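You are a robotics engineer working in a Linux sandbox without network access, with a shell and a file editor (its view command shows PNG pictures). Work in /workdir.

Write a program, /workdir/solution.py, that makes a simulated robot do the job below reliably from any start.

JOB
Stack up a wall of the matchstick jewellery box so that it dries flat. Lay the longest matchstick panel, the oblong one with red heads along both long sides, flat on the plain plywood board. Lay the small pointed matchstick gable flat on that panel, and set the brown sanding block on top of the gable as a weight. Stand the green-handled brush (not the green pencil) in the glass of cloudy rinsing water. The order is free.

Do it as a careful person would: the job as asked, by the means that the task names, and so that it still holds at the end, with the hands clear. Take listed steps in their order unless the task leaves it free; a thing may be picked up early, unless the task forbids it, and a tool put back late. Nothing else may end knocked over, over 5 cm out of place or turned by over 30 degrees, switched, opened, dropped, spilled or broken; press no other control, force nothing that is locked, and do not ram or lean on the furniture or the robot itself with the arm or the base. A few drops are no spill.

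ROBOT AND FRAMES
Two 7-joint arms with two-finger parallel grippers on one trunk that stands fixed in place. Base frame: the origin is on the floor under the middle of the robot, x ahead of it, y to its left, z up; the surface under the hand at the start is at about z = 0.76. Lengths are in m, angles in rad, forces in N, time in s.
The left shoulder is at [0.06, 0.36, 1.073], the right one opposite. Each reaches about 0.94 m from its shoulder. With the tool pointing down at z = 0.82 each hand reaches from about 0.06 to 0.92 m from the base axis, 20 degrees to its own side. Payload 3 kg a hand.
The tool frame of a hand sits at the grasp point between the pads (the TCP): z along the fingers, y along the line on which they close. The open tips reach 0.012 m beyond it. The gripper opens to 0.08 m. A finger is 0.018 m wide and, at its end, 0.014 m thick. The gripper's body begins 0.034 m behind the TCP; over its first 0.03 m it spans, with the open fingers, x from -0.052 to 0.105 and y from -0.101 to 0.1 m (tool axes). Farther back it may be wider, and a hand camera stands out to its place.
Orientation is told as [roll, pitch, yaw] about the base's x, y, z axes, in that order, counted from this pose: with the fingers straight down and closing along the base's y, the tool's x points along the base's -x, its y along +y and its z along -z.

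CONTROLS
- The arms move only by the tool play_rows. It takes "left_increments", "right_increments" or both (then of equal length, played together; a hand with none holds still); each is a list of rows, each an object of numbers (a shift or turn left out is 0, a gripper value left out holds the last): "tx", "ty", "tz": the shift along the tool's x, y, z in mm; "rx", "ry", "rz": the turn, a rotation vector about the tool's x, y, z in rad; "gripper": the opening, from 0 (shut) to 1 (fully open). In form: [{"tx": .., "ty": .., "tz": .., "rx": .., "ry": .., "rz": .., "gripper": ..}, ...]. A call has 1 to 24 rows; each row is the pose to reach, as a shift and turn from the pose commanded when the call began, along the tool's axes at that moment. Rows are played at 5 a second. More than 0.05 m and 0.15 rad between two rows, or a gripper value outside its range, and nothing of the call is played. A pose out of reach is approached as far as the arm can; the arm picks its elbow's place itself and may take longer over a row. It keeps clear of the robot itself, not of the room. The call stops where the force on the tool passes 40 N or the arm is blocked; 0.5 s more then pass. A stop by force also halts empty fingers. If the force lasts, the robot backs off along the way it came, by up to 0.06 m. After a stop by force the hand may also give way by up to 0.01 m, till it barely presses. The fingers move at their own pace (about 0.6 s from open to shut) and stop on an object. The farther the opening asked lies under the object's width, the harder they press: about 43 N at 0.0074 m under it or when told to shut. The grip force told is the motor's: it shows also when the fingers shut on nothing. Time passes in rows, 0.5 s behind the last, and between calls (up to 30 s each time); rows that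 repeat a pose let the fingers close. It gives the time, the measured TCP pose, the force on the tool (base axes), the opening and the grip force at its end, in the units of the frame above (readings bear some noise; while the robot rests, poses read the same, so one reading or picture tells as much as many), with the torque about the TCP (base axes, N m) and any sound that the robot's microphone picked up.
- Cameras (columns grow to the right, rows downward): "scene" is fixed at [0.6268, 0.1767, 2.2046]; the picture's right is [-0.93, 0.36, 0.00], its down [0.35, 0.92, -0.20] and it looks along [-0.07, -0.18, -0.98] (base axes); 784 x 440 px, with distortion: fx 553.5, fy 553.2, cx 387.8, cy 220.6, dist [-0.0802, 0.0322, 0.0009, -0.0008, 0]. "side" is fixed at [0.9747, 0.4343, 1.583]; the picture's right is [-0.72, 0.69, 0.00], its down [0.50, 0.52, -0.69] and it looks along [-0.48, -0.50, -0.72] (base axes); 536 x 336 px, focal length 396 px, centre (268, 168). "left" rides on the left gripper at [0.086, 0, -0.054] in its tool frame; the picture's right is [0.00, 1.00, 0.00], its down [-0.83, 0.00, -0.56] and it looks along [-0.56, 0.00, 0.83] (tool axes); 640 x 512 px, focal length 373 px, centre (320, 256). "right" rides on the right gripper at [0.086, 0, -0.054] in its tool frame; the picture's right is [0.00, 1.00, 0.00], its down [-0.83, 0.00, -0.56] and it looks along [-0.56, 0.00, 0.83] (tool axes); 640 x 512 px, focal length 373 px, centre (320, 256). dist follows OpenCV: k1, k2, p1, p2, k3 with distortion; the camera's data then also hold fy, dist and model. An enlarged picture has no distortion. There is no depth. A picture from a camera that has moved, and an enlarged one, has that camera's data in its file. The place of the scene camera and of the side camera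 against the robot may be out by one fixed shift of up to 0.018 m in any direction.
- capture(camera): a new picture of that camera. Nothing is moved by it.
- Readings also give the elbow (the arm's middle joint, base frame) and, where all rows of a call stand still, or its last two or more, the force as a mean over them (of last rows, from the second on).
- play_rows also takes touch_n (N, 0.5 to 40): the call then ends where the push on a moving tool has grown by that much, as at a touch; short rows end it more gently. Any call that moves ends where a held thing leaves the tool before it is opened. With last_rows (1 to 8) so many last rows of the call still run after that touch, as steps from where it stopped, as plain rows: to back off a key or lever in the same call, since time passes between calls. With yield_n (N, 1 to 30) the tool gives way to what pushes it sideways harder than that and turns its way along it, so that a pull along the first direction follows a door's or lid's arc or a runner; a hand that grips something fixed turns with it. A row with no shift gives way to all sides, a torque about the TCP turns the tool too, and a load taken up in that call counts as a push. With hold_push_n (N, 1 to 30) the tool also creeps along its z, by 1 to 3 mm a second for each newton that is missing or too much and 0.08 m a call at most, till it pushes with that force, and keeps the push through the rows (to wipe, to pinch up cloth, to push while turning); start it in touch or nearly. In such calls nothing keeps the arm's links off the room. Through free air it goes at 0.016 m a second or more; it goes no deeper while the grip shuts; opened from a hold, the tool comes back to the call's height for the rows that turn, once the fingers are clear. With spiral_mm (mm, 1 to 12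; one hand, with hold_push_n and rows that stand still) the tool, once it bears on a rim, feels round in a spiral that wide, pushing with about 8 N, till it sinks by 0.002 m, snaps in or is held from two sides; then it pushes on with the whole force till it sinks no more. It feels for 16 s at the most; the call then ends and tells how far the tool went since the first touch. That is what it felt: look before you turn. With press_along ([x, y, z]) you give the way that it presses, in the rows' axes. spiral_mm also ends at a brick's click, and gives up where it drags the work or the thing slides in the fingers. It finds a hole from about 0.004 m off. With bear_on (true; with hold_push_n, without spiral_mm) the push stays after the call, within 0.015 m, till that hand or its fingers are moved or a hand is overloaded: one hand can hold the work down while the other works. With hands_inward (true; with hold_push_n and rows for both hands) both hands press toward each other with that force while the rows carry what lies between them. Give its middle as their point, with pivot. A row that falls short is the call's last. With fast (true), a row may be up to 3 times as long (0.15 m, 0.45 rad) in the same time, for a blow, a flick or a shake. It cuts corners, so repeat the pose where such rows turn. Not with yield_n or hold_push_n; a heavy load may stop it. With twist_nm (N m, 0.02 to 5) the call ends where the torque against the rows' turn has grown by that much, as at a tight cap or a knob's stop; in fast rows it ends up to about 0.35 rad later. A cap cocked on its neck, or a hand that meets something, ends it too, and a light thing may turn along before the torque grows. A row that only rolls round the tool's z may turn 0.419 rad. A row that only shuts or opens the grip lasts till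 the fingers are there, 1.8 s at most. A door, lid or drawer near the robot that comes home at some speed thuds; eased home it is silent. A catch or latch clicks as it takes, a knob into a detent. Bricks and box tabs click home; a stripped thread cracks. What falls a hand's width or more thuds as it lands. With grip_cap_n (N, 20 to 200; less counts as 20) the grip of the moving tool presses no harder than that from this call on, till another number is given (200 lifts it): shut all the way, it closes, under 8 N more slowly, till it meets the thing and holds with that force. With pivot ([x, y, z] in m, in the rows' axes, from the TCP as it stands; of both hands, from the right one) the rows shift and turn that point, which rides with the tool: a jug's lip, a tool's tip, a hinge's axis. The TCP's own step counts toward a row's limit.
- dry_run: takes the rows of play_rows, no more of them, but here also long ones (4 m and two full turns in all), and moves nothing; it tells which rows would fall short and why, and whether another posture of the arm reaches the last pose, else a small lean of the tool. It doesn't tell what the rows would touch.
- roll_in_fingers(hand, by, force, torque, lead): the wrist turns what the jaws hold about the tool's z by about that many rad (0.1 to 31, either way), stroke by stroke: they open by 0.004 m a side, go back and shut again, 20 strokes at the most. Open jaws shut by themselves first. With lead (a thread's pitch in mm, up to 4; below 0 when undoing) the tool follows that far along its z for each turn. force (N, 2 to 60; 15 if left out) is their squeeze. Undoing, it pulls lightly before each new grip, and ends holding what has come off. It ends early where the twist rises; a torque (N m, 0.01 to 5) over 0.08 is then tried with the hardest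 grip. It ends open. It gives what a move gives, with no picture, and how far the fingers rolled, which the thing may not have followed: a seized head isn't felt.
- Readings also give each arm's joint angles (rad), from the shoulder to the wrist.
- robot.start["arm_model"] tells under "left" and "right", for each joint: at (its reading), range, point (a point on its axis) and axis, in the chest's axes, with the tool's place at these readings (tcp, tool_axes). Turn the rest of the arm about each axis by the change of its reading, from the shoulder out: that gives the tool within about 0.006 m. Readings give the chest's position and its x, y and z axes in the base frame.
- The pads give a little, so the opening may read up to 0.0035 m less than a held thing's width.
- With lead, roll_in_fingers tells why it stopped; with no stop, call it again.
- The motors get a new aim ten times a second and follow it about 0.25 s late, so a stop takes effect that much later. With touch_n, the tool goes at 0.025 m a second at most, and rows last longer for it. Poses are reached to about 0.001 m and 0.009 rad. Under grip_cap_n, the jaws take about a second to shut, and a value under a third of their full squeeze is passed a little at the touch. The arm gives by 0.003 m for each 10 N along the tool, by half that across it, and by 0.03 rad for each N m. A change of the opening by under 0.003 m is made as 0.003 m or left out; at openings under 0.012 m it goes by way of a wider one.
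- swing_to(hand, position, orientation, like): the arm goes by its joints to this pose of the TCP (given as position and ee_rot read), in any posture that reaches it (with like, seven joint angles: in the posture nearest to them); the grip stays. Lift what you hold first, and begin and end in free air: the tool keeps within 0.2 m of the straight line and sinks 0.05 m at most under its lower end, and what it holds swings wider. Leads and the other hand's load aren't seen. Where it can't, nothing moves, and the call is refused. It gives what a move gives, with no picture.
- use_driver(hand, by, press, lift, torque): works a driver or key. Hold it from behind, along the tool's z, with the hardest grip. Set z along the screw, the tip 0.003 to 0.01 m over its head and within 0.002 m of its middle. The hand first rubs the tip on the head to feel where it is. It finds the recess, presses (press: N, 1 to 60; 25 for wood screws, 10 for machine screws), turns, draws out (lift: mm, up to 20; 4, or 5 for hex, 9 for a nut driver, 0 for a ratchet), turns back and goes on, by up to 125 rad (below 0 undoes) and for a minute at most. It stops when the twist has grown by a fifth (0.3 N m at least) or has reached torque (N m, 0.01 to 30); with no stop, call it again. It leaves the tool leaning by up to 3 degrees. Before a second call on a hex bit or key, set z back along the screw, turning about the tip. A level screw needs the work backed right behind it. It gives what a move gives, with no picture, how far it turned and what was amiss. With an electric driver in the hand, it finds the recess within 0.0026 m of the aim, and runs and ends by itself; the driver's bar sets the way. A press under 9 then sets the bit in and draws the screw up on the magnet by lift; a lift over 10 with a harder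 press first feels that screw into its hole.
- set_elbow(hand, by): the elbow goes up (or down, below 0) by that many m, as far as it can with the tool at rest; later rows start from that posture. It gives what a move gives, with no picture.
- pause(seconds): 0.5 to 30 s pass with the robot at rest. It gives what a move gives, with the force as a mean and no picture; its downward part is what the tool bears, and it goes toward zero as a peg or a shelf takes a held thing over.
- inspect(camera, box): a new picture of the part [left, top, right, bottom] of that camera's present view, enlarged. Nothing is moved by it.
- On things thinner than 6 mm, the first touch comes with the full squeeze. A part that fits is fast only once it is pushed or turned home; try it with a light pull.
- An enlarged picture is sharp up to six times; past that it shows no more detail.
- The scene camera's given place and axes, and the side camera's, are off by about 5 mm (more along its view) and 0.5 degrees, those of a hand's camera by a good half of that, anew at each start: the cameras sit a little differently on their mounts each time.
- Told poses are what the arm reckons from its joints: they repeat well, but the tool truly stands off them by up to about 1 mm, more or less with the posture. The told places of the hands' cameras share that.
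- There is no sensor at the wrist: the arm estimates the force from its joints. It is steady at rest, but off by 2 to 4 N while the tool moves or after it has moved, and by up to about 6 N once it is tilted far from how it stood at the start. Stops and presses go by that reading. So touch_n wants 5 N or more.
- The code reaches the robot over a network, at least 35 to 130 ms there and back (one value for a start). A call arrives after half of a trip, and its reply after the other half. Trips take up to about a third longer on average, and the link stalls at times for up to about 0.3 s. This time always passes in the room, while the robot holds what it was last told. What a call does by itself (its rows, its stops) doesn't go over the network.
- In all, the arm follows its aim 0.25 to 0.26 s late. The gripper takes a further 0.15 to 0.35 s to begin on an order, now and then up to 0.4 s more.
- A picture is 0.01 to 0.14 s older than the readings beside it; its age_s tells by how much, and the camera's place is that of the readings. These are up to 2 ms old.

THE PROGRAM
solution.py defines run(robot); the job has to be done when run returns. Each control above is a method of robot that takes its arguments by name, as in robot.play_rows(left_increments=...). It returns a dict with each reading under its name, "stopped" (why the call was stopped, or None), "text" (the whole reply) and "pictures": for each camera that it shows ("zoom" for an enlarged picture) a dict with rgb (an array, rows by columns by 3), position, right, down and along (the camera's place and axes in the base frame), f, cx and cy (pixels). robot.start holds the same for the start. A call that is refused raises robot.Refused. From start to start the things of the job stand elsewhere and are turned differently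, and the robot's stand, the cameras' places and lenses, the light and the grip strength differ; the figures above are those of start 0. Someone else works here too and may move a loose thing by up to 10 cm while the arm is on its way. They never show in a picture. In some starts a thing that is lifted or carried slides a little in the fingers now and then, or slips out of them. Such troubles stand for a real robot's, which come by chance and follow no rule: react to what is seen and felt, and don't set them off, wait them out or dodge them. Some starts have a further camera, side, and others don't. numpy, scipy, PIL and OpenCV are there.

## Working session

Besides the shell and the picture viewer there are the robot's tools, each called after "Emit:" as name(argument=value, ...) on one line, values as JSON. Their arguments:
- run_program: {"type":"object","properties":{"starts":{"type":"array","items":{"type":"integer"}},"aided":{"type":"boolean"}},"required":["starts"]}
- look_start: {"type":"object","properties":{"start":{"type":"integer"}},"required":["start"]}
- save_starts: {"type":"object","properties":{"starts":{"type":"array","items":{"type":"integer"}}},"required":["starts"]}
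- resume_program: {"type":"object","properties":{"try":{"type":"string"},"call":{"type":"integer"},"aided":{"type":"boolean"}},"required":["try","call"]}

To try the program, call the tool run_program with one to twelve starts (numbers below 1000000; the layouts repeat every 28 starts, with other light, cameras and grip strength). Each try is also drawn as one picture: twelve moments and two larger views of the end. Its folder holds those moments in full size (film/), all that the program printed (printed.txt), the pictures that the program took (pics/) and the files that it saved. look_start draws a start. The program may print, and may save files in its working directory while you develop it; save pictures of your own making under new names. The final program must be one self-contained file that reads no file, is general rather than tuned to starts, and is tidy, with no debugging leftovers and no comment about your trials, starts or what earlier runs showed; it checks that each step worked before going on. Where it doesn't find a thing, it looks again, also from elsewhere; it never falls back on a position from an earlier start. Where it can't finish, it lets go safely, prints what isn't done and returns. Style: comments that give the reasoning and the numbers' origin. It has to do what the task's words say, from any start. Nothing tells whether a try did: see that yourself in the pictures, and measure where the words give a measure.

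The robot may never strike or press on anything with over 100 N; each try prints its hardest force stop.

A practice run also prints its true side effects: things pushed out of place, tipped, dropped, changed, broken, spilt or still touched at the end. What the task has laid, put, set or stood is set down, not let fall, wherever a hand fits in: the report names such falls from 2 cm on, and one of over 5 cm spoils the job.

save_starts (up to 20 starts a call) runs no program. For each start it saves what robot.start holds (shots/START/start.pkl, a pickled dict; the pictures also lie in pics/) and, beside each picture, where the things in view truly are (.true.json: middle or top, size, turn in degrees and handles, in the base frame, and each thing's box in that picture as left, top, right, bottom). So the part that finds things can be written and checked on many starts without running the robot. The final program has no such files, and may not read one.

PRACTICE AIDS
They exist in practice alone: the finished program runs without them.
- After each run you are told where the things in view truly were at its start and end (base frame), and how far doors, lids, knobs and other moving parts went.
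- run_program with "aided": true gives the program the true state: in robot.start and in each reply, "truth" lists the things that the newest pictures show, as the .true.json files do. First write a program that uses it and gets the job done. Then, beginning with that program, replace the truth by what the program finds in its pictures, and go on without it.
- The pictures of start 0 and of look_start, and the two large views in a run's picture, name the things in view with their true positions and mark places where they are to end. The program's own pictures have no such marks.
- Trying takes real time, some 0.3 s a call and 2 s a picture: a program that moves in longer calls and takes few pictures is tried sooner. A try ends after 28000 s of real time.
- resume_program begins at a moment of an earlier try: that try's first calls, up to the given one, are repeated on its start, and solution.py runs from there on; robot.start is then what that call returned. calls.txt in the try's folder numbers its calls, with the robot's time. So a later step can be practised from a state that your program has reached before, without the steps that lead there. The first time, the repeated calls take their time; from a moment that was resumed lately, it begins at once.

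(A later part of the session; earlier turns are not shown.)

```bash
cd /workdir; cat dev/p5_job.py
```

```text
# ----------------------------------------------------------------------------------------------
# The job
# ----------------------------------------------------------------------------------------------
Plan = collections.namedtuple("Plan", "cost name arm grip goal")
# Where each hand takes its survey pictures: x, y to its own side, z, pitch. At a pitch of 0.6 the
# camera looks straight down. If something is not found, the second set looks from elsewhere.
SURVEYS = (((0.45, 0.56, 1.15, 0.45), (0.68, 0.42, 1.15, 0.3), (0.66, 0.14, 1.15, 0.25), (0.48, 0.14, 1.15, 0.45)),
           ((0.45, 0.4, 1.06, 0.6), (0.64, 0.54, 1.1, 0.45), (0.72, 0.28, 1.06, 0.3), (0.66, 0.02, 1.06, 0.2),
            (0.5, 0.03, 1.06, 0.6)))
WORDS = dict(panel="the long panel is not on the board", gable="the gable is not on the panel",
             block="the sanding block is not on the gable", brush="the brush does not stand in the glass")


class Job:
    def __init__(self, robot):
        self.arms = [Arm(robot, "right", -1), Arm(robot, "left", 1)]
        self.things = {}                 # name: pose, as last seen
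        self.clutter = np.zeros((0, 3))  # everything else
        self.failed = []                 # plans that have gone wrong
        self.held = None                 # the plan in hand, its grip kept up to date

    def other(self, arm):
        return self.arms[arm is self.arms[0]]

    # ---- seeing ------------------------------------------------------------------------------
    def solids(self, names):
        return [apply(self.things[name], solid(name)) for name in names]

    def lies_on(self, pose, under):
        """Whether the middle of a pose is over that thing."""
        middle = apply(inv(self.things[under]), pose[:3, 3])[:2]
        return cv2.pointPolygonTest(OUTLINE[under].astype(np.float32), middle.tolist(), False) > 0

    def settled(self, name, pose):
        """The pose, at the height of whatever lies under its middle."""
        below = STACK[:STACK.index(name)] if name in STACK else ()
        tops = [self.things[n][2, 3] + HEIGHT[n] for n in below if n in self.things and self.lies_on(pose, n)]
        return raised(pose, max(tops, default=TABLE) - pose[2, 3])

    def fit(self, name, pose, view, free=FLAT):
        """Refine a pose in a view from which all higher things are taken out."""
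        top = apply(pose, solid(name))[:, 2].max()
        hidden = [s for s in self.solids(set(self.things) - {name}) if s[:, 2].max() > top]
        if name == "gable" and "panel" in self.things:  # the panel's heads would pass for a slope
            hidden += [apply(self.things["panel"], grid((-0.074, 0.074), (0.034 * y, 0.037 * y), 0.004)) for y in (-1, 1)]
        return refine(name, pose, view.without(hidden), (0, 1) if name == "glass" and free == FLAT else free)

    def check(self, name, view, free=FLAT, slack=0.0):
        """Is the thing about where it was thought to be? None if the view does not show the place.

        Its pose is brought up to date, unless the change is within the view's own error, `slack`.
        """
        pose, fit, seen = self.fit(name, self.things[name], view, free)
        shown = seen > 0.05
        if not shown[0] or shown.sum() < 2:
            return None
        there = bool(fit[shown].min() > 0.4 and fit[shown].mean() > 0.6)  # a true fit has about 0.9
        if there and apart(name, pose, self.things[name]) > slack:
            self.things[name] = pose
        return there

    def find(self, name, views):
        """The best fit anywhere. True ones score from 0.5 up, look-alikes under 0.35.

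        The gable's heads and the glass's rim blur from afar: for them it is 0.3 and 0.1.
        """
        best, found = 0.15 if name in ("gable", "glass") else 0.4, None
        for view in views:
            for guess in guesses(name, view):
                pose, fit, seen = self.fit(name, self.settled(name, guess), view)
                score = np.maximum(fit, 0).prod() * seen.mean() ** 2
                if score > best:
                    best, found = score, pose
            if best > 0.85:
                break
        return found

    def find_standing(self, views):
        """The brush, if its green handle leans out of the glass in at least two views."""
        glass = self.things["glass"]
        poses = [in_glass(glass, heading, BOTTOM, lean) for heading in np.radians(np.arange(0, 360, 4))
                 for lean in np.radians((30, 33, 36))]
        near = [v for v in views if read(v.clear, v.project(glass[None, None, :3, 3] + (0, 0, 0.1))).all()]

        def fits(pose, refined):
            for view in near:
                _, y, z = apply(inv(pose), view.eye)
                facing = rolled(pose, np.arctan2(-y, z))
                if refined:
                    moved, fit, _ = refine("brush", facing, view)
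                    yield fit[0] * (apart("brush", moved, facing) < 0.02)
                else:
                    yield agreement("brush", facing[None], view, 0.005)[0][0, 0]

        best = max(poses, key=lambda pose: sum(fits(pose, False)))
        return best if sum(fit > 0.5 for fit in fits(best, True)) >= 2 else None

    def survey(self):
        """Look the whole bench over, and bring what is known of all things up to date."""
        views = []
        for arm in self.arms:
            arm.park()
        for spots in SURVEYS:
            for arm in self.arms:
                pictures = []
                for x, y, z, pitch in spots:
                    arm.move(frame(x, y * arm.side, z, pitch=pitch))
                    pictures.append(arm.picture())
                arm.park()
                arm.lens = arm.lens or Lens([picture for picture, _, _ in pictures])
                views += [View(*picture, arm.lens) for picture in pictures]
            self.identify(views)
            if len(self.things) == len(THINGS):
                break
        self.clutter = clutter(views, [p + 0.08 * (p - p.mean(0)) for p in self.solids(self.things)])
        for name in ("board", "glass"):  # the others get their close look when they are picked up
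            if name in self.things and not self.load(name) and not (name == "glass" and self.done("brush")):
                self.look_at(name)

    def identify(self, views):
        """From the top down: what is seen in its place is kept, with all it hides. The rest is searched for."""
        self.things.pop("brush", None)
        for name in ("glass", "brush") + STACK[::-1]:
            if name in self.things:
                nearest = sorted(views, key=lambda view: norm(view.eye - self.things[name][:3, 3]))
                if self.load(name) or any(self.check(name, view, slack=0.012) for view in nearest):
                    continue
                del self.things[name]
            found = self.find_standing(views) if name == "brush" and "glass" in self.things else None
            found = self.find(name, views) if found is None else found
            if found is not None:
                self.things[name] = found
        for name in filter(self.things.__contains__, STACK):
            self.things[name] = self.settled(name, self.things[name])

    def look_at(self, name):
        """A close look from the nearer hand, with the thing in the middle of the picture."""
        x, y = self.things[name][:2, 3]
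        arm = min(self.arms, key=lambda arm: abs(y - arm.shoulder[1]))
        arm.travel(frame(x + 0.02, y, Arm.HIGH, pitch=0.3), OPEN)
        if self.check(name, arm.view()) is False:
            del self.things[name]
        arm.park()

    # ---- judging -----------------------------------------------------------------------------
    def load(self, name):
        """The things that lie on this one, from the top down."""
        above = STACK[:STACK.index(name):-1] if name in STACK else ()
        return [n for n in above if n in self.things and self.things[n][2, 3] > self.things[name][2, 3] + 0.002
                and self.lies_on(self.things[n], name)]

    def done(self, name):
        if name not in self.things:
            return False
        if name == "brush":
            return self.things[name][2, 0] < -0.5  # only in the glass does it point down
        under = STACK[STACK.index(name) - 1]
        if under not in self.things or name not in self.load(under) or not (name == "panel" or self.done(under)):
            return False
        x, y, _, _, _, yaw = numbers_of(inv(self.things[under]) @ self.things[name])
        if name == "panel":  # it may overhang the board by a few millimetres, no more
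            return abs(x) < 0.008 and abs(y) + 0.074 * abs(wrap(yaw, np.pi)) < 0.01
        if name == "gable":
            return abs(x) < 0.02 and abs(y) < 0.01
        return np.hypot(x, y) < 0.01  # the gable's edges are 18 mm from its centre

    def undone(self):
        return [name for name in WORDS if not self.done(name)]

    # ---- planning ----------------------------------------------------------------------------
    def obstacles(self, name):
        """All points that the hand must keep off while it handles this thing."""
        spared = [n for n in self.things if n == name or name in self.load(n)]
        return np.concatenate([self.clutter] + [apply(pose, shell(n)) for n, pose in self.things.items() if n not in spared])

    def plan(self, name, options):
        """The cheapest hand, grip and goal that the arm can really do, or None."""
        points, opening = self.obstacles(name), PINCH[name].opening
        plans = []
        for arm, (cost, grip) in itertools.product(self.arms, grips(name)):
            take = self.things[name] @ grip
            cost += arm.strain(take)
            cost += 1.5 * sum(p.name == name and p.arm is arm and norm(p.grip - grip) < 0.001 for p in self.failed)
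            if np.isfinite(cost):
                cost += crowding(points, take, opening)
                plans += [Plan(cost + extra + arm.strain(goal @ grip), name, arm, grip, goal) for extra, goal in options]
        # Room at the goal is only worked out while a plan can still be among the twelve best.
        best = []
        for plan in sorted(plans, key=lambda plan: plan.cost):
            if not np.isfinite(plan.cost) or len(best) == 12 and plan.cost > best[-1].cost:
                break
            above = points[points[:, 2] > plan.goal[2, 3] + 0.001] if name != "brush" else points
            best.append(plan._replace(cost=plan.cost + crowding(above, plan.goal @ plan.grip, opening)))
            best = sorted(best, key=lambda plan: plan.cost)[:12]
        for plan in best:
            self.other(plan.arm).park()
            take, put = self.things[name] @ plan.grip, plan.goal @ plan.grip
            if plan.arm.reaches([plan.arm.over(take), take, raised(take, 0.05), raised(put, 0.05), put]):
                return plan
        return None

    def next_plan(self):
        """The stack goes first, as the standing brush is in the way; unless the lying one is more so."""
        undone = self.undone()
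        stack = [name for name in undone if name != "brush"][:1]
        plans = []
        for name in stack + ["brush"] * ("brush" in undone):
            support = "glass" if name == "brush" else STACK[STACK.index(name) - 1]
            if name not in self.things or support not in self.things:
                continue
            in_the_way = [n for n in self.load(name) + self.load(support) if n != name]
            plan = None if in_the_way else self.plan(name, goals(name, self.things))
            if plan is None:  # no hand reaches both places, or something must come off first
                name = (in_the_way + [name])[0]
                plan = self.plan(name, free_spots(self.obstacles(None)))
            if plan is not None:
                plans.append(plan)
                if plan.cost < 3:
                    break
        return min(plans, key=lambda plan: plan.cost, default=None)

    def route(self, goal_poses):
        """Hand poses that carry the held thing through these. It goes low, so a slip is no great fall."""
        _, name, arm, grip, _ = self.held
        points, boxes = self.obstacles(name), hand_boxes(arm.opening)
        box = np.transpose([solid(name).min(0), solid(name).max(0)])[None]
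        box[0, 2, 0] -= 0.15 * box[0, 0, 1]  # its ends may droop

        def free(hand):
            thing = hand @ inv(grip)
            return (min(gaps(points, hand, boxes).min(), gaps(points, thing, box)[0]) > 0.01
                    and apply(thing, solid(name))[:, 2].min() > TABLE + 0.01 and np.isfinite(arm.strain(hand)))

        for lift in (0.03, 0.045, 0.06, 0.08, 0.11, 0.15, 0.2):
            floor = TABLE + lift + (arm.pose[2, 3] - self.things[name][2, 3])
            start, *ends = [raised(p, max(0, floor - p[2, 3])) for p in [arm.pose] + [g @ grip for g in goal_poses]]
            a, b = arm.numbers(start), arm.numbers(ends[0])
            sideways = np.array([b[1] - a[1], a[0] - b[0], 0, 0, 0, 0]) / (norm(b[:2] - a[:2]) + 1e-6)
            for detour in (0, 0.06, -0.06, 0.13, -0.13):
                middle = (a + b) / 2 + detour * sideways
                middle[2] = max(a[2], b[2])
                way = [start] + [frames(middle)] * bool(detour or abs(a[2] - b[2]) > 0.04) + ends
                if free(start) and all(map(free, arm.path(way, 0.015, 0.12))):
                    return way
        return [start] + ends

    # ---- doing -------------------------------------------------------------------------------
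    def approach(self, plan):
        """Bring the open jaws just over the thing. Tells whether the plan still holds."""
        _, name, arm, grip, _ = plan
        self.other(arm).park()
        arm.travel(raised(self.things[name] @ grip, 0.12), PINCH[name].opening)
        # Go on only when a low look confirms the one before it: someone may be moving the thing.
        for look in range(4):
            before, view = self.things[name], arm.view()
            if not self.check(name, view):
                found = self.find(name, [view])
                if found is None:
                    raise Trouble(f"the {name} is no longer where it was")
                self.things[name] = found
            if apart(name, before, self.things[name]) > 0.015:
                return False
            arm.move(raised(self.things[name] @ grip, HEIGHT[name] + 0.014), touch_n=8)
            if look and norm(((self.things[name] - before) @ grip)[:3, 3]) < 0.003:
                return True
        raise Trouble(f"the {name} does not lie still")

    def pick(self, plan):
        _, name, arm, grip, _ = plan
        pinch = PINCH[name]
        # On the bench, thin things are taken as low as the fingers go; else the height is known.
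        take = self.things[name] @ grip
        by_touch = name != "block" and self.things[name][2, 3] < TABLE + 0.002
        arm.feel_down(arm.pose[2, 3] - take[2, 3] + (0.004 if by_touch else -0.0005))
        if arm.pose[2, 3] > take[2, 3] + 0.002:  # a false touch passes at the second go
            arm.feel_down(arm.pose[2, 3] - take[2, 3] + (0.002 if by_touch else -0.0005))
        if arm.pose[2, 3] > take[2, 3] + 0.002:
            raise Trouble(f"a finger has come down on something beside the {name}")
        if by_touch:
            arm.play([raised(arm.pose, 0.0004)])  # so that the fingers close without scraping
        arm.jaws(0, grip_cap_n=pinch.force)
        if abs(arm.opening - pinch.width) > 0.004:
            raise Trouble(f"the jaws have not closed on the {name} as they should")
        self.check(name, arm.view())  # closing has centred it
        self.held = plan._replace(grip=inv(self.things[name]) @ arm.pose)

    def shift(self, hand, **options):
        """Move the loaded hand."""
        _, name, arm, grip, _ = self.held
        try:
            arm.move(hand, pace=0.7, **options)
        finally:
            self.things[name] = arm.pose @ inv(grip)
        if arm.opening < PINCH[name].width - 0.004:
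            raise Trouble(f"the {name} has slipped out of the fingers")

    def regrip(self):
        """Take over the held thing's pose as just seen: it may have slid in the fingers."""
        self.held = self.held._replace(grip=inv(self.things[self.held.name]) @ self.held.arm.pose)

    def follow_panel(self, view):
        """The long panel has little room on the board, so a slide in the fingers is made up for."""
        if self.held.name == "panel" and self.check("panel", view, PINCHED, slack=0.003):
            self.regrip()

    def lay(self, goal, support=None):
        """Set the held thing down flat; on a support, in the same place on it wherever that is seen."""
        _, name, arm, grip, _ = self.held
        # The load hides what is right under it, so the hand first stops a little short.
        short = dict(panel=0.02, block=0.06).get(name, 0) * bool(support) * (goal @ grip)[:3, 0] * (1, 1, 0)
        *way, across = self.route([frame(*short) @ raised(goal, 0.022), raised(goal, 0.022)])
        for hand in way:
            self.shift(hand)
        view = arm.view()
        self.follow_panel(view)
        if support:
            before = self.things[support]
            if self.check(support, view, slack=0.006) is False:
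                del self.things[support]
                raise Trouble(f"the {support} is no longer where it was")
            goal = self.things[support] @ inv(before) @ goal
        self.shift(across)
        self.shift(raised(goal @ self.held.grip, 0.008), touch_n=8)
        if not arm.feel_down(arm.pose[2, 3] - (goal @ self.held.grip)[2, 3] + goal[2, 3] - TABLE + 0.008):
            raise Trouble(f"nothing is felt under the {name}")
        self.things[name] = self.settled(name, goal)
        self.let_go()
        if self.check(name, arm.view()) is False:
            raise Trouble(f"the {name} has not stayed where it was put")

    def let_go(self):
        _, name, arm, _, _ = self.held
        arm.jaws(PINCH[name].opening)
        self.held = None
        arm.move(raised(arm.pose, 0.11))

    def stand_brush(self, goal):
        """The hand's own camera looks along the brush, so the other hand watches it from the side."""
        arm, glass = self.held.arm, self.things["glass"]
        heading = np.arctan2(goal[1, 0], goal[0, 0])
        watcher = self.other(arm)
        watcher.travel(self.watching(watcher, glass, heading), OPEN)
        stations = [in_glass(glass, heading, height) for height in (0.105, 0.105, 0.065, 0.03)]
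        for hand in self.route(stations[:1]):
            self.shift(hand)
        error = None
        for station in stations[1:]:
            view = watcher.view().without([apply(arm.pose, grid(*box)) for box in hand_boxes(arm.opening)])
            if error is None:  # where the watcher sees the glass tells by how much its camera is out
                upright = frame(*glass[:3, 3], yaw=heading)
                seen, fit, _ = self.fit("glass", upright, view, (0, 2))
                error = (seen - upright)[:3, 3]
                if fit[0] < 0.5 or norm(error) > 0.009:
                    del self.things["glass"]
                    raise Trouble("the glass is no longer where it was")
            view.eye = view.eye - error
            self.follow_brush(view)
            self.shift(station @ self.held.grip, touch_n=6)
        # The bristles are too soft to be felt, so they stop just short of the floor.
        arm.play(arm.path([arm.pose, goal @ self.held.grip], 0.003, 0.1), touch_n=5)
        # The brush sinks away from the opening fingers onto the rim; the hand backs off along itself.
        arm.jaws(0.03)
        self.held = None
        arm.move(arm.pose @ frame(z=0.07))
        standing = self.find_standing([watcher.view(), arm.view()])
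        watcher.park()
        if standing is None:
            raise Trouble("the brush is not seen in the glass")
        self.things["brush"] = standing

    @staticmethod
    def watching(watcher, glass, heading):
        """A pose from which the camera sees the glass and the air over it, clear of the other arm."""
        yaw = -watcher.side * np.pi / 2 + np.clip(wrap(heading, np.pi), -0.5, 0.5)
        distance = max(0.42, 0.05 - watcher.side * glass[1, 3])
        dip = np.arctan2(0.17, distance)
        camera = frame(*glass[:2, 3], TABLE + 0.3, yaw=yaw) @ frame(-distance, pitch=dip + 0.6 - np.pi / 2)
        return camera @ frame(*-CAMERA)

    def follow_brush(self, view):
        """Between the pads the brush can only turn and slide in the plane that the watcher faces."""
        hand = self.held.arm.pose
        side = np.sign(apply(inv(self.things["brush"]), view.eye)[1])
        slips = frames([(x, 0, z, 0, turn, 0) for turn in np.arange(-25, 26) * 0.025
                        for x in np.arange(-4, 5) * 0.005 for z in (-0.004, 0, 0.004)])
        slips = np.r_[np.eye(4)[None], slips]
        poses = hand @ slips @ inv(hand) @ rolled(self.things["brush"], -side * np.pi / 2)
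        score = agreement("brush", poses, view, 0.003)[0] @ (2, 1, 0.5)
        pose, fit, _ = refine("brush", poses[np.argmax(score)], view)
        if fit[0] < 0.4:
            raise Trouble("the brush is not seen in the fingers")
        self.things["brush"] = rolled(pose, side * np.pi / 2)
        self.regrip()

    def carry_out(self, plan):
        if not self.approach(plan):
            print(f"The {plan.name} has been moved.")
            return
        origin = self.things[plan.name]
        self.pick(plan)
        try:
            if plan.goal[2, 3] < TABLE + 0.002:
                self.lay(plan.goal)
            elif plan.name == "brush":
                self.stand_brush(plan.goal)
            else:
                self.lay(plan.goal, STACK[STACK.index(plan.name) - 1])
        except Trouble:
            if self.held and plan.arm.opening >= PINCH[plan.name].width - 0.004:
                self.lay(origin)
            raise

    def release(self, plan):
        """After trouble: set down what may still be held, open the jaws and get the hand clear."""
        _, name, arm, _, _ = plan
        if self.held and arm.opening >= PINCH[name].width - 0.004:
            arm.feel_down(arm.pose[2, 3] - TABLE)
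        self.held = None
        self.things.pop(name, None)  # wherever it is now, it has to be found afresh
        arm.jaws(PINCH[name].opening)
        arm.park()

    def work(self):
        surveyed = False  # whether nothing has been touched since the last survey
        for _ in range(24):  # four moves and two surveys, and thrice as many to put things right
            plan = self.next_plan() if surveyed or len(self.things) == len(THINGS) else None
            if plan is None:
                if surveyed:
                    return
                self.survey()
                surveyed = True
                continue
            surveyed = False
            try:
                self.carry_out(plan)
            except Trouble as trouble:
                print(f"Trying again: {trouble}.")
                self.failed.append(plan)
                self.release(plan)


def run(robot):
    job = Job(robot)
    try:
        job.work()
        for arm in job.arms:
            arm.park()
    except Trouble as trouble:
        print(f"Giving up: {trouble}.")
    print("Not done: " + "; ".join(WORDS[name] for name in job.undone()) + "." if job.undone() else "All done.")
```

```bash
cd /workdir; cat dev/p1_see.py
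```

```text
"""Stack panel, gable and sanding block on the plywood board, and stand the brush in the glass.

The two hand cameras survey the bench, and a model of each thing is fitted to the pictures. Each
move is planned from those fits, checked by sight and touch, and done over if it went wrong.
"""
import collections
import copy
import itertools

import cv2
import numpy as np
from scipy.spatial.transform import Rotation

# ----------------------------------------------------------------------------------------------
# Geometry. Poses are 4 x 4 matrices in the base frame. A thing's origin is the middle of its
# underside, with x along its length. A hand's origin is the TCP, with the base's axes when roll,
# pitch and yaw read zero: z runs up to the wrist, the jaws close along y, the camera is at -x.
# ----------------------------------------------------------------------------------------------
TABLE = 0.76   # given
TIPS = 0.0125  # fingertips beyond the TCP (given as 0.012; they touch the bench at 0.0125)
OPEN = 0.08    # full opening (given)
TOOL_AXES = np.diag([-1.0, 1.0, -1.0, 1.0])  # the robot's tool axes in the hand's (given)
CAMERA = np.array([-0.086, 0, 0.054])        # a camera's place on its hand (given)
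inv, norm = np.linalg.inv, np.linalg.norm


def frames(numbers):
    """Pose (or stack of poses) from x, y, z, roll, pitch, yaw."""
    numbers = np.asarray(numbers, float)
    pose = np.zeros(numbers.shape[:-1] + (4, 4))
    pose[..., :3, :3] = Rotation.from_euler("xyz", numbers[..., 3:]).as_matrix()
    pose[..., :3, 3] = numbers[..., :3]
    pose[..., 3, 3] = 1
    return pose


def frame(x=0, y=0, z=0, roll=0, pitch=0, yaw=0):
    return frames((x, y, z, roll, pitch, yaw))


def numbers_of(pose):
    return np.r_[pose[:3, 3], Rotation.from_matrix(pose[:3, :3]).as_euler("xyz")]


def raised(pose, by):
    return frame(z=by) @ pose


def apply(pose, points):
    """Points carried by a pose, or by each of a stack of poses."""
    shift = pose[:3, 3] if pose.ndim == 2 else pose[:, None, :3, 3]
    return np.asarray(points, float) @ np.swapaxes(pose[..., :3, :3], -1, -2) + shift


def wrap(angle, period=2 * np.pi):
    return (angle + period / 2) % period - period / 2


def ramp(x, zero, one):
    return np.clip((x - zero) / (one - zero), 0, 1)


def grid(xs, ys, zs):
    """All combinations of these coordinates; of a box's three ranges, its corners."""
    return np.array(list(itertools.product(*map(np.atleast_1d, (xs, ys, zs)))), float)


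def ring(radius, z, n):
    angle = np.arange(n) * 2 * np.pi / n
    return np.c_[radius * np.cos(angle), radius * np.sin(angle), np.full(n, z)]


def at(points, z):
    return np.c_[points, np.broadcast_to(z, len(points))]


def bench(step):
    """The bench top within and just beyond the arms' reach, as an image of points."""
    xs, ys = np.arange(0.27, 1.1, step), np.arange(-0.8, 0.8, step)
    return np.dstack(np.broadcast_arrays(xs[:, None], ys, TABLE))


def hand_boxes(opening):
    """The hand as boxes of x, y, z ranges (from its given size and from pictures), fingertips first."""
    y = opening / 2
    return np.array([
        [(-0.009, 0.009), (y, y + 0.014), (-TIPS, 0.006)],
        [(-0.009, 0.009), (-y - 0.014, -y), (-TIPS, 0.006)],
        [(-0.011, 0.011), (y + 0.004, y + 0.027), (0.006, 0.034)],
        [(-0.011, 0.011), (-y - 0.027, -y - 0.004), (0.006, 0.034)],
        [(-0.02, 0.02), (-0.101, 0.101), (0.034, 0.11)],    # body
        [(-0.108, -0.03), (-0.013, 0.013), (0.046, 0.09)],  # camera on its strut
        [(0.02, 0.052), (-0.016, 0.016), (0.041, 0.08)],    # plate opposite the camera
        [(-0.045, 0.045), (-0.045, 0.045), (0.11, 0.25)],   # wrist
    ])


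# ----------------------------------------------------------------------------------------------
# Pictures
# ----------------------------------------------------------------------------------------------
def chroma(rgb):
    """log(R/G) and log(G/B): both hardly change with brightness or shadow."""
    log = np.log(rgb.astype(np.float32) + 8)
    return log[..., 0] - log[..., 1], log[..., 1] - log[..., 2]


class Lens:
    """What is peculiar to one hand camera: its colour cast and how it really sits on its mount.

    The jaws clear the panel by under 3 mm a side, and the told mount is off by as much. The black
    pads of the open fingers are in every picture, so their place in it gives the true mount.
    """
    # The pads as a camera sees them that sits exactly as told (the mean of many mountings):
    BULGE_DEPTH = 0.1058    # depth of their innermost bulges, which are OPEN apart
    EDGE = (0.0286, 0.097)  # their front edges: down, depth
    EDGE_SPAN = 345         # pixels between the middles of those two edges

    def __init__(self, pictures):
        self.shift, self.roll = np.zeros(3), 0.0
        above_fingers = np.concatenate([p["rgb"][:340] for p in pictures])
        (a, b), light = chroma(above_fingers), above_fingers.mean(2)
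        grey = (abs(a) < 0.25) & (abs(b) < 0.2) & (light > 70) & (light < 235)  # mostly the bench
        self.cast = (np.median(a[grey]), np.median(b[grey])) if grey.any() else (0.0, 0.0)

        # Only the pads stay dark when each pixel takes its brightest value of all pictures.
        brightest = np.max([p["rgb"].max(2) for p in pictures], 0)
        pads = [self.pad(brightest, left, side) for left, side in ((70, 1), (410, -1))]
        if None in pads:
            return
        (u0, v0), (u1, v1) = pads
        f, cx, cy = (pictures[0][k] for k in ("f", "cx", "cy"))
        roll = (v1 - v0) / self.EDGE_SPAN
        middle = (u0 + u1) / 2 - cx + roll * ((v0 + v1) / 2 + 35 - cy)  # bulges: 35 px lower
        depth = OPEN * f / (u1 - u0)
        along = self.BULGE_DEPTH - depth
        down = self.EDGE[0] - ((v0 + v1) / 2 - cy) / f * (self.EDGE[1] - along)
        shift = np.array([-middle / f * depth, down, along])
        if norm(shift) < 0.012 and abs(roll) < 0.02:  # four times the given error: more is a misreading
            self.shift, self.roll = shift, roll

    @staticmethod
    def pad(image, left, side):
        """Column of a pad's inner bulge and row of its front edge, to a quarter of a pixel."""
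        part = cv2.resize(image[315:445, left:left + 160], None, fx=4, fy=4)
        dark = (part < 0.55 * np.median(part[:60])).astype(np.uint8)
        dark = cv2.morphologyEx(dark, cv2.MORPH_OPEN, np.ones((9, 9), np.uint8))
        count, labels, stats, _ = cv2.connectedComponentsWithStats(dark)
        if count < 2:
            return None
        blob = labels == 1 + np.argmax(stats[1:, cv2.CC_STAT_AREA])
        top = np.median(np.sort(blob.argmax(0)[blob.any(0)])[:120])
        rows = blob[int(top) + 90:int(top) + 190]
        rows = rows[rows.any(1)]
        if len(rows) < 40:
            return None
        inner = rows.shape[1] - rows[:, ::-1].argmax(1) if side > 0 else rows.argmax(1)
        return left + side * np.median(np.sort(side * inner)[-40:]) / 4, 315 + top / 4


class View:
    """One picture of a hand camera, with maps (0 to 1) of the colours that the job's things have."""

    def __init__(self, picture, hand, opening, lens):
        axes = np.stack([picture[k] for k in ("right", "down", "along")], 1)
        self.eye = apply(hand, CAMERA) + axes @ lens.shift
        self.axes = axes @ frame(yaw=-lens.roll)[:3, :3]
        self.f, self.centre = picture["f"], np.array([picture["cx"], picture["cy"]]) - 0.5

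        # (a, b) against the bench, as measured: wood (0.15, 0.33), cork (0.27, 0.50), match heads
        # (1.2, 0.2), bristles (0.8, 0.6), green paint (-0.8, 0.55), cloudy water (0.04, 0.09).
        # Grain, the local spread of log brightness: plywood under 0.03, cork 0.04 to 0.2.
        rgb = cv2.GaussianBlur(picture["rgb"].astype(np.float32), (0, 0), 0.7)
        a, b = (c - cast for c, cast in zip(chroma(rgb), lens.cast))
        grey = rgb.mean(2)
        log = np.log(grey + 8)
        grain = np.sqrt(abs(cv2.blur((log - cv2.blur(log, (7, 7))) ** 2, (7, 7))))
        closed = cv2.morphologyEx(grey, cv2.MORPH_CLOSE, np.ones((9, 9), np.uint8))
        tint = cv2.blur(a + b, (5, 5))
        warm = ramp(a + b, 0.1, 0.32) * ramp(a, -0.12, -0.02)
        cork = ramp(a + b + 3 * np.minimum(grain, 0.07), 0.62, 0.8) * ramp(a - b, 0.2, 0)
        # Matchsticks in shade have cork's colour, but their grain runs one way only: the weaker
        # direction has under a tenth of the stronger one's energy, in cork about half.
        stronger, weaker = cv2.split(cv2.cornerEigenValsAndVecs(log, 7, 3))[:2]
        self.maps = {
            "warm": warm,
            "plain": warm * ramp(grain, 0.06, 0.03),
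            "cork": cork,
            "speckled": cork * ramp(cv2.blur(weaker / (stronger + 1e-9), (5, 5)), 0.1, 0.22),
            "red": ramp(a - b, 0, 0.3) * ramp(a, 0.2, 0.35),
            "orange": ramp(a, 0.2, 0.45),
            "green": ramp(-a, 0.1, 0.4) * ramp(b, 0.03, 0.15),
            "cream": ramp(tint, 0.03, 0.08) * ramp(tint, 0.3, 0.22),
            "line": ramp(1 - grey / (closed + 1), 0.03, 0.15),  # thin and dark
        }
        # All that is neither bare bench nor a soft shadow on it:
        self.busy = (abs(a) > 0.15) | (abs(b) > 0.2) | (grain > 0.07) | (grey < 0.3 * np.median(grey))

        self.clear = np.ones(grey.shape, np.float32)  # 0 where the picture tells nothing
        for side in (-1, 1):  # the fingers: a pad, and a link that slants out to the body
            y = side * (opening / 2 + np.array([0, 0.016, 0.012, 0.03]))
            self.hide(apply(hand, np.r_[grid((-0.01, 0.01), y[:2], (-TIPS, 0.006)),
                                        grid((-0.012, 0.012), y[2:], 0.034)]))

    def project(self, points):
        p = (points - self.eye) @ self.axes
        return (p[..., :2] / np.maximum(p[..., 2:], 1e-3) * self.f + self.centre).astype(np.float32)

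    def hide(self, points):
        hull = cv2.convexHull(np.clip(self.project(points), -20000, 20000).astype(np.int32))
        cv2.fillConvexPoly(self.clear, hull, 0)
        cv2.polylines(self.clear, [hull], True, 0, 5)

    def without(self, solids):
        """This view with the outlines of these solids (sets of points) taken out."""
        view = copy.copy(self)
        view.clear = self.clear.copy()
        for points in solids:
            view.hide(points)
        return view


def read(image, pixels):
    return cv2.remap(image, pixels, None, cv2.INTER_LINEAR)
```

```bash
cd /workdir; cat dev/p2_things.py dev/p3_room.py
```

```text
# ----------------------------------------------------------------------------------------------
# The things. Their sizes are measured in close pictures and by the opening of the jaws.
# ----------------------------------------------------------------------------------------------
def oblong(length, width):
    return np.array([(-1, -1), (1, -1), (1, 1), (-1, 1)]) * (length / 2, width / 2)


STACK = ("board", "panel", "gable", "block")  # from the bottom up
THINGS = STACK + ("glass", "brush")
OUTLINE = {
    "board": oblong(0.150, 0.080),
    "panel": oblong(0.148, 0.0755),
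    # About its centre of area, with the apex along y: a straight foot and two bowed slopes.
    "gable": np.array([(-0.035, -0.018), (0.035, -0.018), (0.0365, -0.01), (0.019, 0.0123),
                       (0, 0.0325), (-0.019, 0.0123), (-0.0365, -0.01)]),
    "block": oblong(0.110, 0.062),
    "glass": ring(0.0365, 0, 16)[:, :2],
    "brush": oblong(0.190, 0.007),  # bristles at +x
}
HEIGHT = dict(board=0.004, panel=0.005, gable=0.003, block=0.030, glass=0.085, brush=0.007)
HEADS = np.array([(0.035, -0.012), (0.017, 0.0105), (0, 0.0295), (-0.017, 0.0105), (-0.035, -0.012)])
RIM, BORE = 0.0345, 0.0325                 # glass: radius of its rim and of the water
WATER, BOTTOM = 0.056, 0.009               # glass: heights of the water and of its floor
TIP, AXIS = 0.095, 0.0035                  # brush: half its length, height of its axis
# The colour at each thing's middle, that point's height, and how far round it the colour reaches:
CORE = dict(board=("plain", 0.004, 0.022), panel=("warm", 0.005, 0.024), gable=("warm", 0.003, 0.008),
            block=("cork", 0.03, 0.016), glass=("cream", WATER, 0.012), brush=("green", AXIS, 0))


def solid(name):
    return np.r_[at(OUTLINE[name], 0), at(OUTLINE[name], HEIGHT[name])]


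def apart(name, pose, other):
    """How far a thing's corners are from where they would be in another pose."""
    return norm(apply(pose, solid(name)) - apply(other, solid(name)), axis=1).max()


def rolled(brush, angle):
    """The brush is round: rolled about its axis, the flat model of it serves for a view from the side."""
    return brush @ frame(z=AXIS, roll=angle) @ frame(z=-AXIS)


def along(path, n):
    """n points on each leg of a path, short of its corners, and the normals to its right."""
    legs = np.diff(path, axis=0)
    points = path[:-1, None] + legs[:, None] * np.linspace(0.1, 0.9, n)[:, None]
    normals = legs[:, ::-1] * (1, -1) / norm(legs, axis=1)[:, None]
    return points.reshape(-1, 2), np.repeat(normals, n, 0)


def silhouette(name, sides, margin, n, eye):
    """Points just in and just off a box: at the foot of a side that faces the eye, else at its top."""
    points, normals = (p.reshape(4, n, 2)[list(sides)].reshape(-1, 2)
                       for p in along(OUTLINE[name][[0, 1, 2, 3, 0]], n))
    facing = 0.5 if eye is None else ((eye[:2] - points) * normals).sum(1) > 0
    z = HEIGHT[name] * np.interp(facing, (0, 1), (0.9, 0.15))  # the edges are rounded
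    return at(points - margin * normals, z), at(points + margin * normals, z)


def cues(name, margin, n, eye, on_bench):
    """What tells a thing from all others: (colour, points that have it, points that do not).

    The points lie `margin` to both sides of its edges, about n to an edge. An edge of wood only
    shows against the bench, so it is no cue for a thing that is stacked or carried.
    """
    top, both = HEIGHT[name], np.array([-1, 1])
    if name == "block" and not on_bench:  # seen at a slant its sides look streaky, so its top tells
        return [("speckled", at(silhouette(name, sides, margin + 0.002, n, eye)[0][:, :2], top),
                 silhouette(name, sides, margin, n, eye)[1]) for sides in ((0, 2), (1, 3))]
    if name in ("board", "block"):
        edge, face = ("warm", "plain") if name == "board" else ("cork", "cork")
        if eye is None:  # its sides show in the picture, by how much is not known yet
            margin += top / 7
        x, y = OUTLINE[name][2] - 0.01
        return [(edge, *silhouette(name, (0, 2), margin, n, eye)),
                (edge, *silhouette(name, (1, 3), margin, n, eye)),
                (face, grid(np.linspace(-x, x, n), (-y, 0, y), top), None)]
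    if name == "panel":  # the two square panels side by side look alike, but for their gap
        x, bands, z = np.linspace(-0.066, 0.066, 2 * n), 0.0355 * both, top - 0.001
        return [("red", grid(x, bands, z), grid(x[::2], np.r_[bands - 0.002 - margin, bands + 0.002 + margin], z)),
                ("red", grid((0.0735 - margin) * both, bands, z), grid((0.0735 + margin) * both, bands, z)),
                ("warm", grid(np.linspace(-0.012, 0.012, n), 0.026 * both, top), None),
                ("warm", *silhouette(name, (1, 3), margin, n, eye))][:4 if on_bench else 3]
    if name == "gable":
        line, normals = along(HEADS, n // 2 + 1)
        aside, foot = (0.002 + margin) * normals, np.linspace(-0.024, 0.024, n)
        slopes = [("red", at(line[k], top), at(np.r_[(line + aside)[k], (line - aside)[k], [(x, -0.018 - margin)]], top))
                  for k, x in ((line[:, 0] > 0, 0.038), (line[:, 0] < 0, -0.038))]
        return slopes + [("warm", grid(foot, -0.018 + margin, top), grid(foot, -0.018 - margin, top))] * int(on_bench)
    if name == "brush":  # unlike the pencil: a long bare ferrule, and nothing beyond the green butt
        x = np.linspace(-0.088, 0.048, 2 * n)
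        radius = np.interp(x, (-TIP, 0.02), (0.002, 0.0042))
        flanks = [at(np.r_[np.c_[x, y], np.c_[x, -y]], AXIS) for y in (np.maximum(radius - margin, 0), radius + margin)]
        ends = [np.r_[grid(-TIP + by, 0, AXIS), grid(0.051 - by, 0.0015 * both, 0.008)] for by in (2 * margin, -2 * margin)]
        bare = np.r_[np.linspace(0.06, 0.076, n), np.linspace(-0.107, -0.098, n)]
        bristles = ("orange", grid((0.087, 0.091), 0, AXIS), grid(bare, 0, AXIS))
        low = eye is not None and eye[2] < 0.12  # then the ferrule hides the bristles
        return [("green", *flanks), ("green", *ends), bristles][:2 if low else 3]
    rim, out = ring(RIM, top - 0.001, 4 * n), ring(1, 0, 4 * n)
    if eye is None:
        return [("line", rim, rim + (0.001 + margin) * out), ("cream", ring(0.022, WATER, 2 * n), ring(0.07, WATER, 2 * n))]
    # The water's outline is its surface on the far side of the glass, and its floor on the near side.
    near = out @ eye > BORE
    water = at(BORE * out[:, :2], np.where(near, BOTTOM + 0.002, WATER))
    out[:, 2] = np.where(near, -1, 1) * norm(eye[:2]) / norm(eye)
    return [("cream", water - (0.001 + margin) * out, water + (0.001 + margin) * out),
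            ("cream", ring(0.015, WATER, n), None), ("line", rim, rim + (0.001 + margin) * out)]


def agreement(name, poses, view, margin, n=8, alike=True):
    """For each pose and cue: how well the view bears it out (1 fully, 0 not), and the share seen.

    Poses that are `alike` lie near the first one, and its hidden points count for none of them;
    else a fit would be drawn to where more of the thing can be seen.
    """
    eye = apply(inv(poses[0]), view.eye) if alike else None

    def mean(colour, points):
        if points is None:
            return np.zeros(len(poses)), np.ones(len(poses))
        pixels = view.project(apply(poses, points))
        clear = read(view.clear, pixels[:1] if alike else pixels) + np.zeros((len(poses), 1))
        return (read(view.maps[colour], pixels) * clear).sum(1) / (clear.sum(1) + 1e-3), clear.mean(1)

    fit, seen = [], []
    for colour, inside, outside in cues(name, margin, n, eye, poses[0, 2, 3] < TABLE + 0.002):
        (has, seen_inside), (has_not, seen_outside) = mean(colour, inside), mean(colour, outside)
        seen.append(np.minimum(seen_inside, seen_outside))
        fit.append((has - has_not) * (seen[-1] > 0.02))
    return np.transpose(fit), np.transpose(seen)


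FLAT, PINCHED = (0, 1, 5), (0, 1, 2, 4, 5)  # which of its six numbers change: lying, in the jaws


def refine(name, pose, view, free=FLAT):
    """Climb to the best fit near a pose, in steps from 4 mm down to 0.25 mm."""
    moves = np.zeros((3 ** len(free), 6))
    moves[:, free] = list(itertools.product((0, -1, 1), repeat=len(free)))
    moves[:, 3:] /= abs(OUTLINE[name]).max()  # so a turn moves its far end as far as a shift does
    step = 0.004
    for _ in range(40):
        poses = pose @ frames(moves * step)
        score = sum(agreement(name, poses, view, margin)[0].sum(1) for margin in (0.0006 + step / 2, 0.0012 + step))
        best = np.argmax(score - 0.003 * np.count_nonzero(moves, axis=1))  # in a tie, stay
        pose = poses[best]
        if best == 0:
            step /= 2
        if step < 0.0002:
            break
    fit, seen = agreement(name, pose[None], view, 0.004)
    return pose, fit[0], seen[0]


def guesses(name, view):
    """The three likeliest poses, in one view, of a thing that lies on the bench."""
    colour, level, radius = CORE[name]
    step = 0.002 if name in ("glass", "brush") else 0.003  # under the width of their thinnest cue
    spots = bench(step)
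    pixels = view.project(spots + (0, 0, level))
    coloured, hidden = read(view.maps[colour], pixels) > 0.5, read(view.clear, pixels) < 0.5
    size = 2 * round(radius / step) + 1
    spots = spots[coloured & ~hidden & (cv2.blur((coloured | hidden) * 1.0, (size, size)) > 0.85)]
    if not len(spots):
        return []
    spots = spots[::len(spots) // 8000 + 1]
    turn, count = dict(glass=(0, 1), gable=(2 * np.pi, 36), brush=(2 * np.pi, 180)).get(name, (np.pi, 36))
    best, poses = np.zeros(len(spots)), np.zeros((len(spots), 4, 4))
    for yaw in np.arange(count) * turn / count:
        turned = np.repeat(frame(yaw=yaw)[None], len(spots), 0)
        turned[:, :3, 3] = spots
        fit, seen = agreement(name, turned, view, 0.004, n=4, alike=False)
        score = (fit * np.sqrt(seen)).sum(1)
        poses[score > best], best = turned[score > best], np.maximum(best, score)
    found = []
    while len(found) < 3 and best.max() > 1:
        found.append(poses[np.argmax(best)])
        best[norm(spots - found[-1][:3, 3], axis=1) < 0.03] = 0
    return found


# ----------------------------------------------------------------------------------------------
# Room to move in. Obstacles are clouds of points; the hand and its load are boxes.
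# ----------------------------------------------------------------------------------------------
def clutter(views, known):
    """Points that fill everything on the bench but the `known` solids.

    A point is free if any view sees bare bench through it. Whatever no view frees counts as
    solid, so things tend to come out higher than they are.
    """
    maps = []
    for view in views:
        view = view.without(known)
        busy = (view.busy * view.clear).astype(np.uint8)
        for outline in cv2.findContours(busy, cv2.RETR_EXTERNAL, cv2.CHAIN_APPROX_SIMPLE)[0]:
            cv2.drawContours(busy, [outline], 0, 1, -1)  # white things only show by their outline
        busy = cv2.erode(busy, np.ones((3, 3), np.uint8))  # grain shows some pixels beyond an edge
        maps.append((view, np.dstack([busy, 1 - busy]) * view.clear[..., None]))
    cells, standing, points = bench(0.003), 1, []
    for level in (0.003, 0.008, *np.arange(0.016, 0.2, 0.01)):
        seen = np.max([read(both, view.project(cells + (0, 0, level))) for view, both in maps], 0)
        standing = (standing * (seen[..., 0] > 0.5) * (seen[..., 1] < 0.5)).astype(np.uint8)
        standing &= cv2.dilate(cv2.erode(standing, np.ones((2, 2), np.uint8)), np.ones((3, 3), np.uint8))  # no mere lines
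        points.append(cells[standing > 0] + (0, 0, level))
    return np.concatenate(points)


def shell(name):
    """Points on a thing's sides and top; the glass is open."""
    outline = OUTLINE[name]
    edge = np.r_[outline, along(np.r_[outline, outline[:1]], 96 // len(outline))[0]]
    levels = np.linspace(0, HEIGHT[name], round(HEIGHT[name] / 0.006) + 2)[1:]
    top = [] if name == "glass" else [at(edge * share, HEIGHT[name]) for share in (0.25, 0.5, 0.75)]
    return np.concatenate([at(edge, z) for z in levels] + top)


def gaps(points, pose, boxes):
    """For each box, the distance to the nearest point; negative if that lies inside it."""
    points = points[(abs(points - pose[:3, 3]) < 0.2).all(1)]
    local = (points - pose[:3, 3]) @ pose[:3, :3]
    out = np.maximum(boxes[:, None, :, 0] - local, local - boxes[:, None, :, 1])
    return (norm(np.maximum(out, 0), axis=2) + np.minimum(out.max(2), 0)).min(1, initial=1)


def crowding(points, hand, opening):
    """A cost that grows as the hand comes within 8 mm (fingers) or 22 mm (the rest) of anything."""
    boxes = hand_boxes(opening)
    gap = gaps(points, hand, boxes)
    over_bench = min(apply(hand, grid(*box))[:, 2].min() for box in boxes[4:]) - TABLE
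    short = np.maximum(0, 1 - np.r_[gap[:4] / 0.008, gap[4:] / 0.022, over_bench / 0.022])
    return 3 * (short[:4].max() ** 2) + 6 * (short[4:] ** 2).sum()


# ----------------------------------------------------------------------------------------------
# Ways to hold the things and to put them down, each with a cost: 0 is the plainest way.
# ----------------------------------------------------------------------------------------------
# Every thing is pinched along its own y: width there, opening to come down with, squeeze in N.
# The glued matches get the lightest squeeze there is.
Pinch = collections.namedtuple("Pinch", "width opening force")
PINCH = dict(panel=Pinch(0.0747, OPEN, 20), gable=Pinch(0.0505, 0.066, 20),
             block=Pinch(0.062, OPEN, 30), brush=Pinch(0.005, 0.02, 40))


def grips(name):
    """Poses of the hand in the thing's frame. Thin things are taken with the tips on the bench."""
    shifts = dict(panel=np.arange(-5, 6), gable=[0], block=np.arange(-2, 3), brush=np.arange(-7, -3))[name]
    tilts = dict(block=(0, 0.15, -0.15, 0.3), brush=(0, -0.15, 0.15, 0.3, 0.45)).get(name, (0, 0.08, -0.08, 0.16, -0.16))
    for facing, shift, tilt in itertools.product((1, -1), np.multiply(shifts, 0.01), tilts):
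        y = OUTLINE[name][:, 1]
        z = 0.02 if name == "block" else TIPS * np.cos(tilt) + 0.009 * abs(np.sin(tilt))
        # Held 20 mm off its middle, the panel leaves the camera a view of the board. The brush is
        # held so far up that the hand stays over the glass.
        best = dict(panel=-0.02 * facing, brush=-0.055).get(name, 0)
        cost = 25 * abs(shift - best) + (3 if name in ("block", "brush") else 7) * abs(tilt)
        yield cost, frame(shift, (y.min() + y.max()) / 2, z, 0, tilt, 0 if facing > 0 else np.pi)


LEAN = np.radians(28)  # the glass's bore stops the brush at 36 degrees; this leaves 7 mm to the rim


def in_glass(glass, heading, height=BOTTOM + 0.005, lean=LEAN):
    """The brush with its tip at this height. As it comes down, the tip nears the far wall."""
    out = np.interp(height, (BOTTOM, HEIGHT["glass"]), (0.039 * np.tan(lean), 0))
    tip = frame(*glass[:3, 3], yaw=heading) @ frame(out, 0, height, pitch=np.pi / 2 - lean)
    return tip @ frame(-TIP, 0, -AXIS)


def goals(name, things):
    """Poses in which the job wants a thing."""
    if name == "brush":  # leaning along x, the other hand can watch it from the side
        return [(1.5 * abs(np.sin(heading)), in_glass(things["glass"], heading))
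                for heading in np.arange(24) * np.pi / 12 if abs(np.sin(heading)) < 0.9]
    under = STACK[STACK.index(name) - 1]
    top = things[under] @ frame(z=HEIGHT[under])
    if name == "panel":
        return [(0, top @ frame(yaw=yaw)) for yaw in (0, np.pi)]
    # The gable is best in line with the panel, and 4 mm off its middle: then it is clear of the
    # heads. The block goes over the gable's centre of area, where it is steadiest.
    return [(0 if step % 6 == 0 else 0.7, top @ frame(yaw=step * np.pi / 6) @ frame(y=-0.004 * (name == "gable")))
            for step in range(12)]


def free_spots(points):
    """Poses on bare bench, midway between the arms, for a thing that has to be set aside."""
    spots = grid(np.arange(0.44, 0.7, 0.03), np.arange(-0.24, 0.25, 0.03), TABLE)
    room = np.array([norm(points[:, :2] - spot[:2], axis=1).min() for spot in spots])
    costs = 40 * np.maximum(0, 0.11 - room) + 4 * norm(spots[:, :2] - (0.55, 0), axis=1)
    return [(costs[k], frame(*spots[k], yaw=yaw)) for k in np.argsort(costs)[:2] for yaw in np.arange(6) * np.pi / 3]
```

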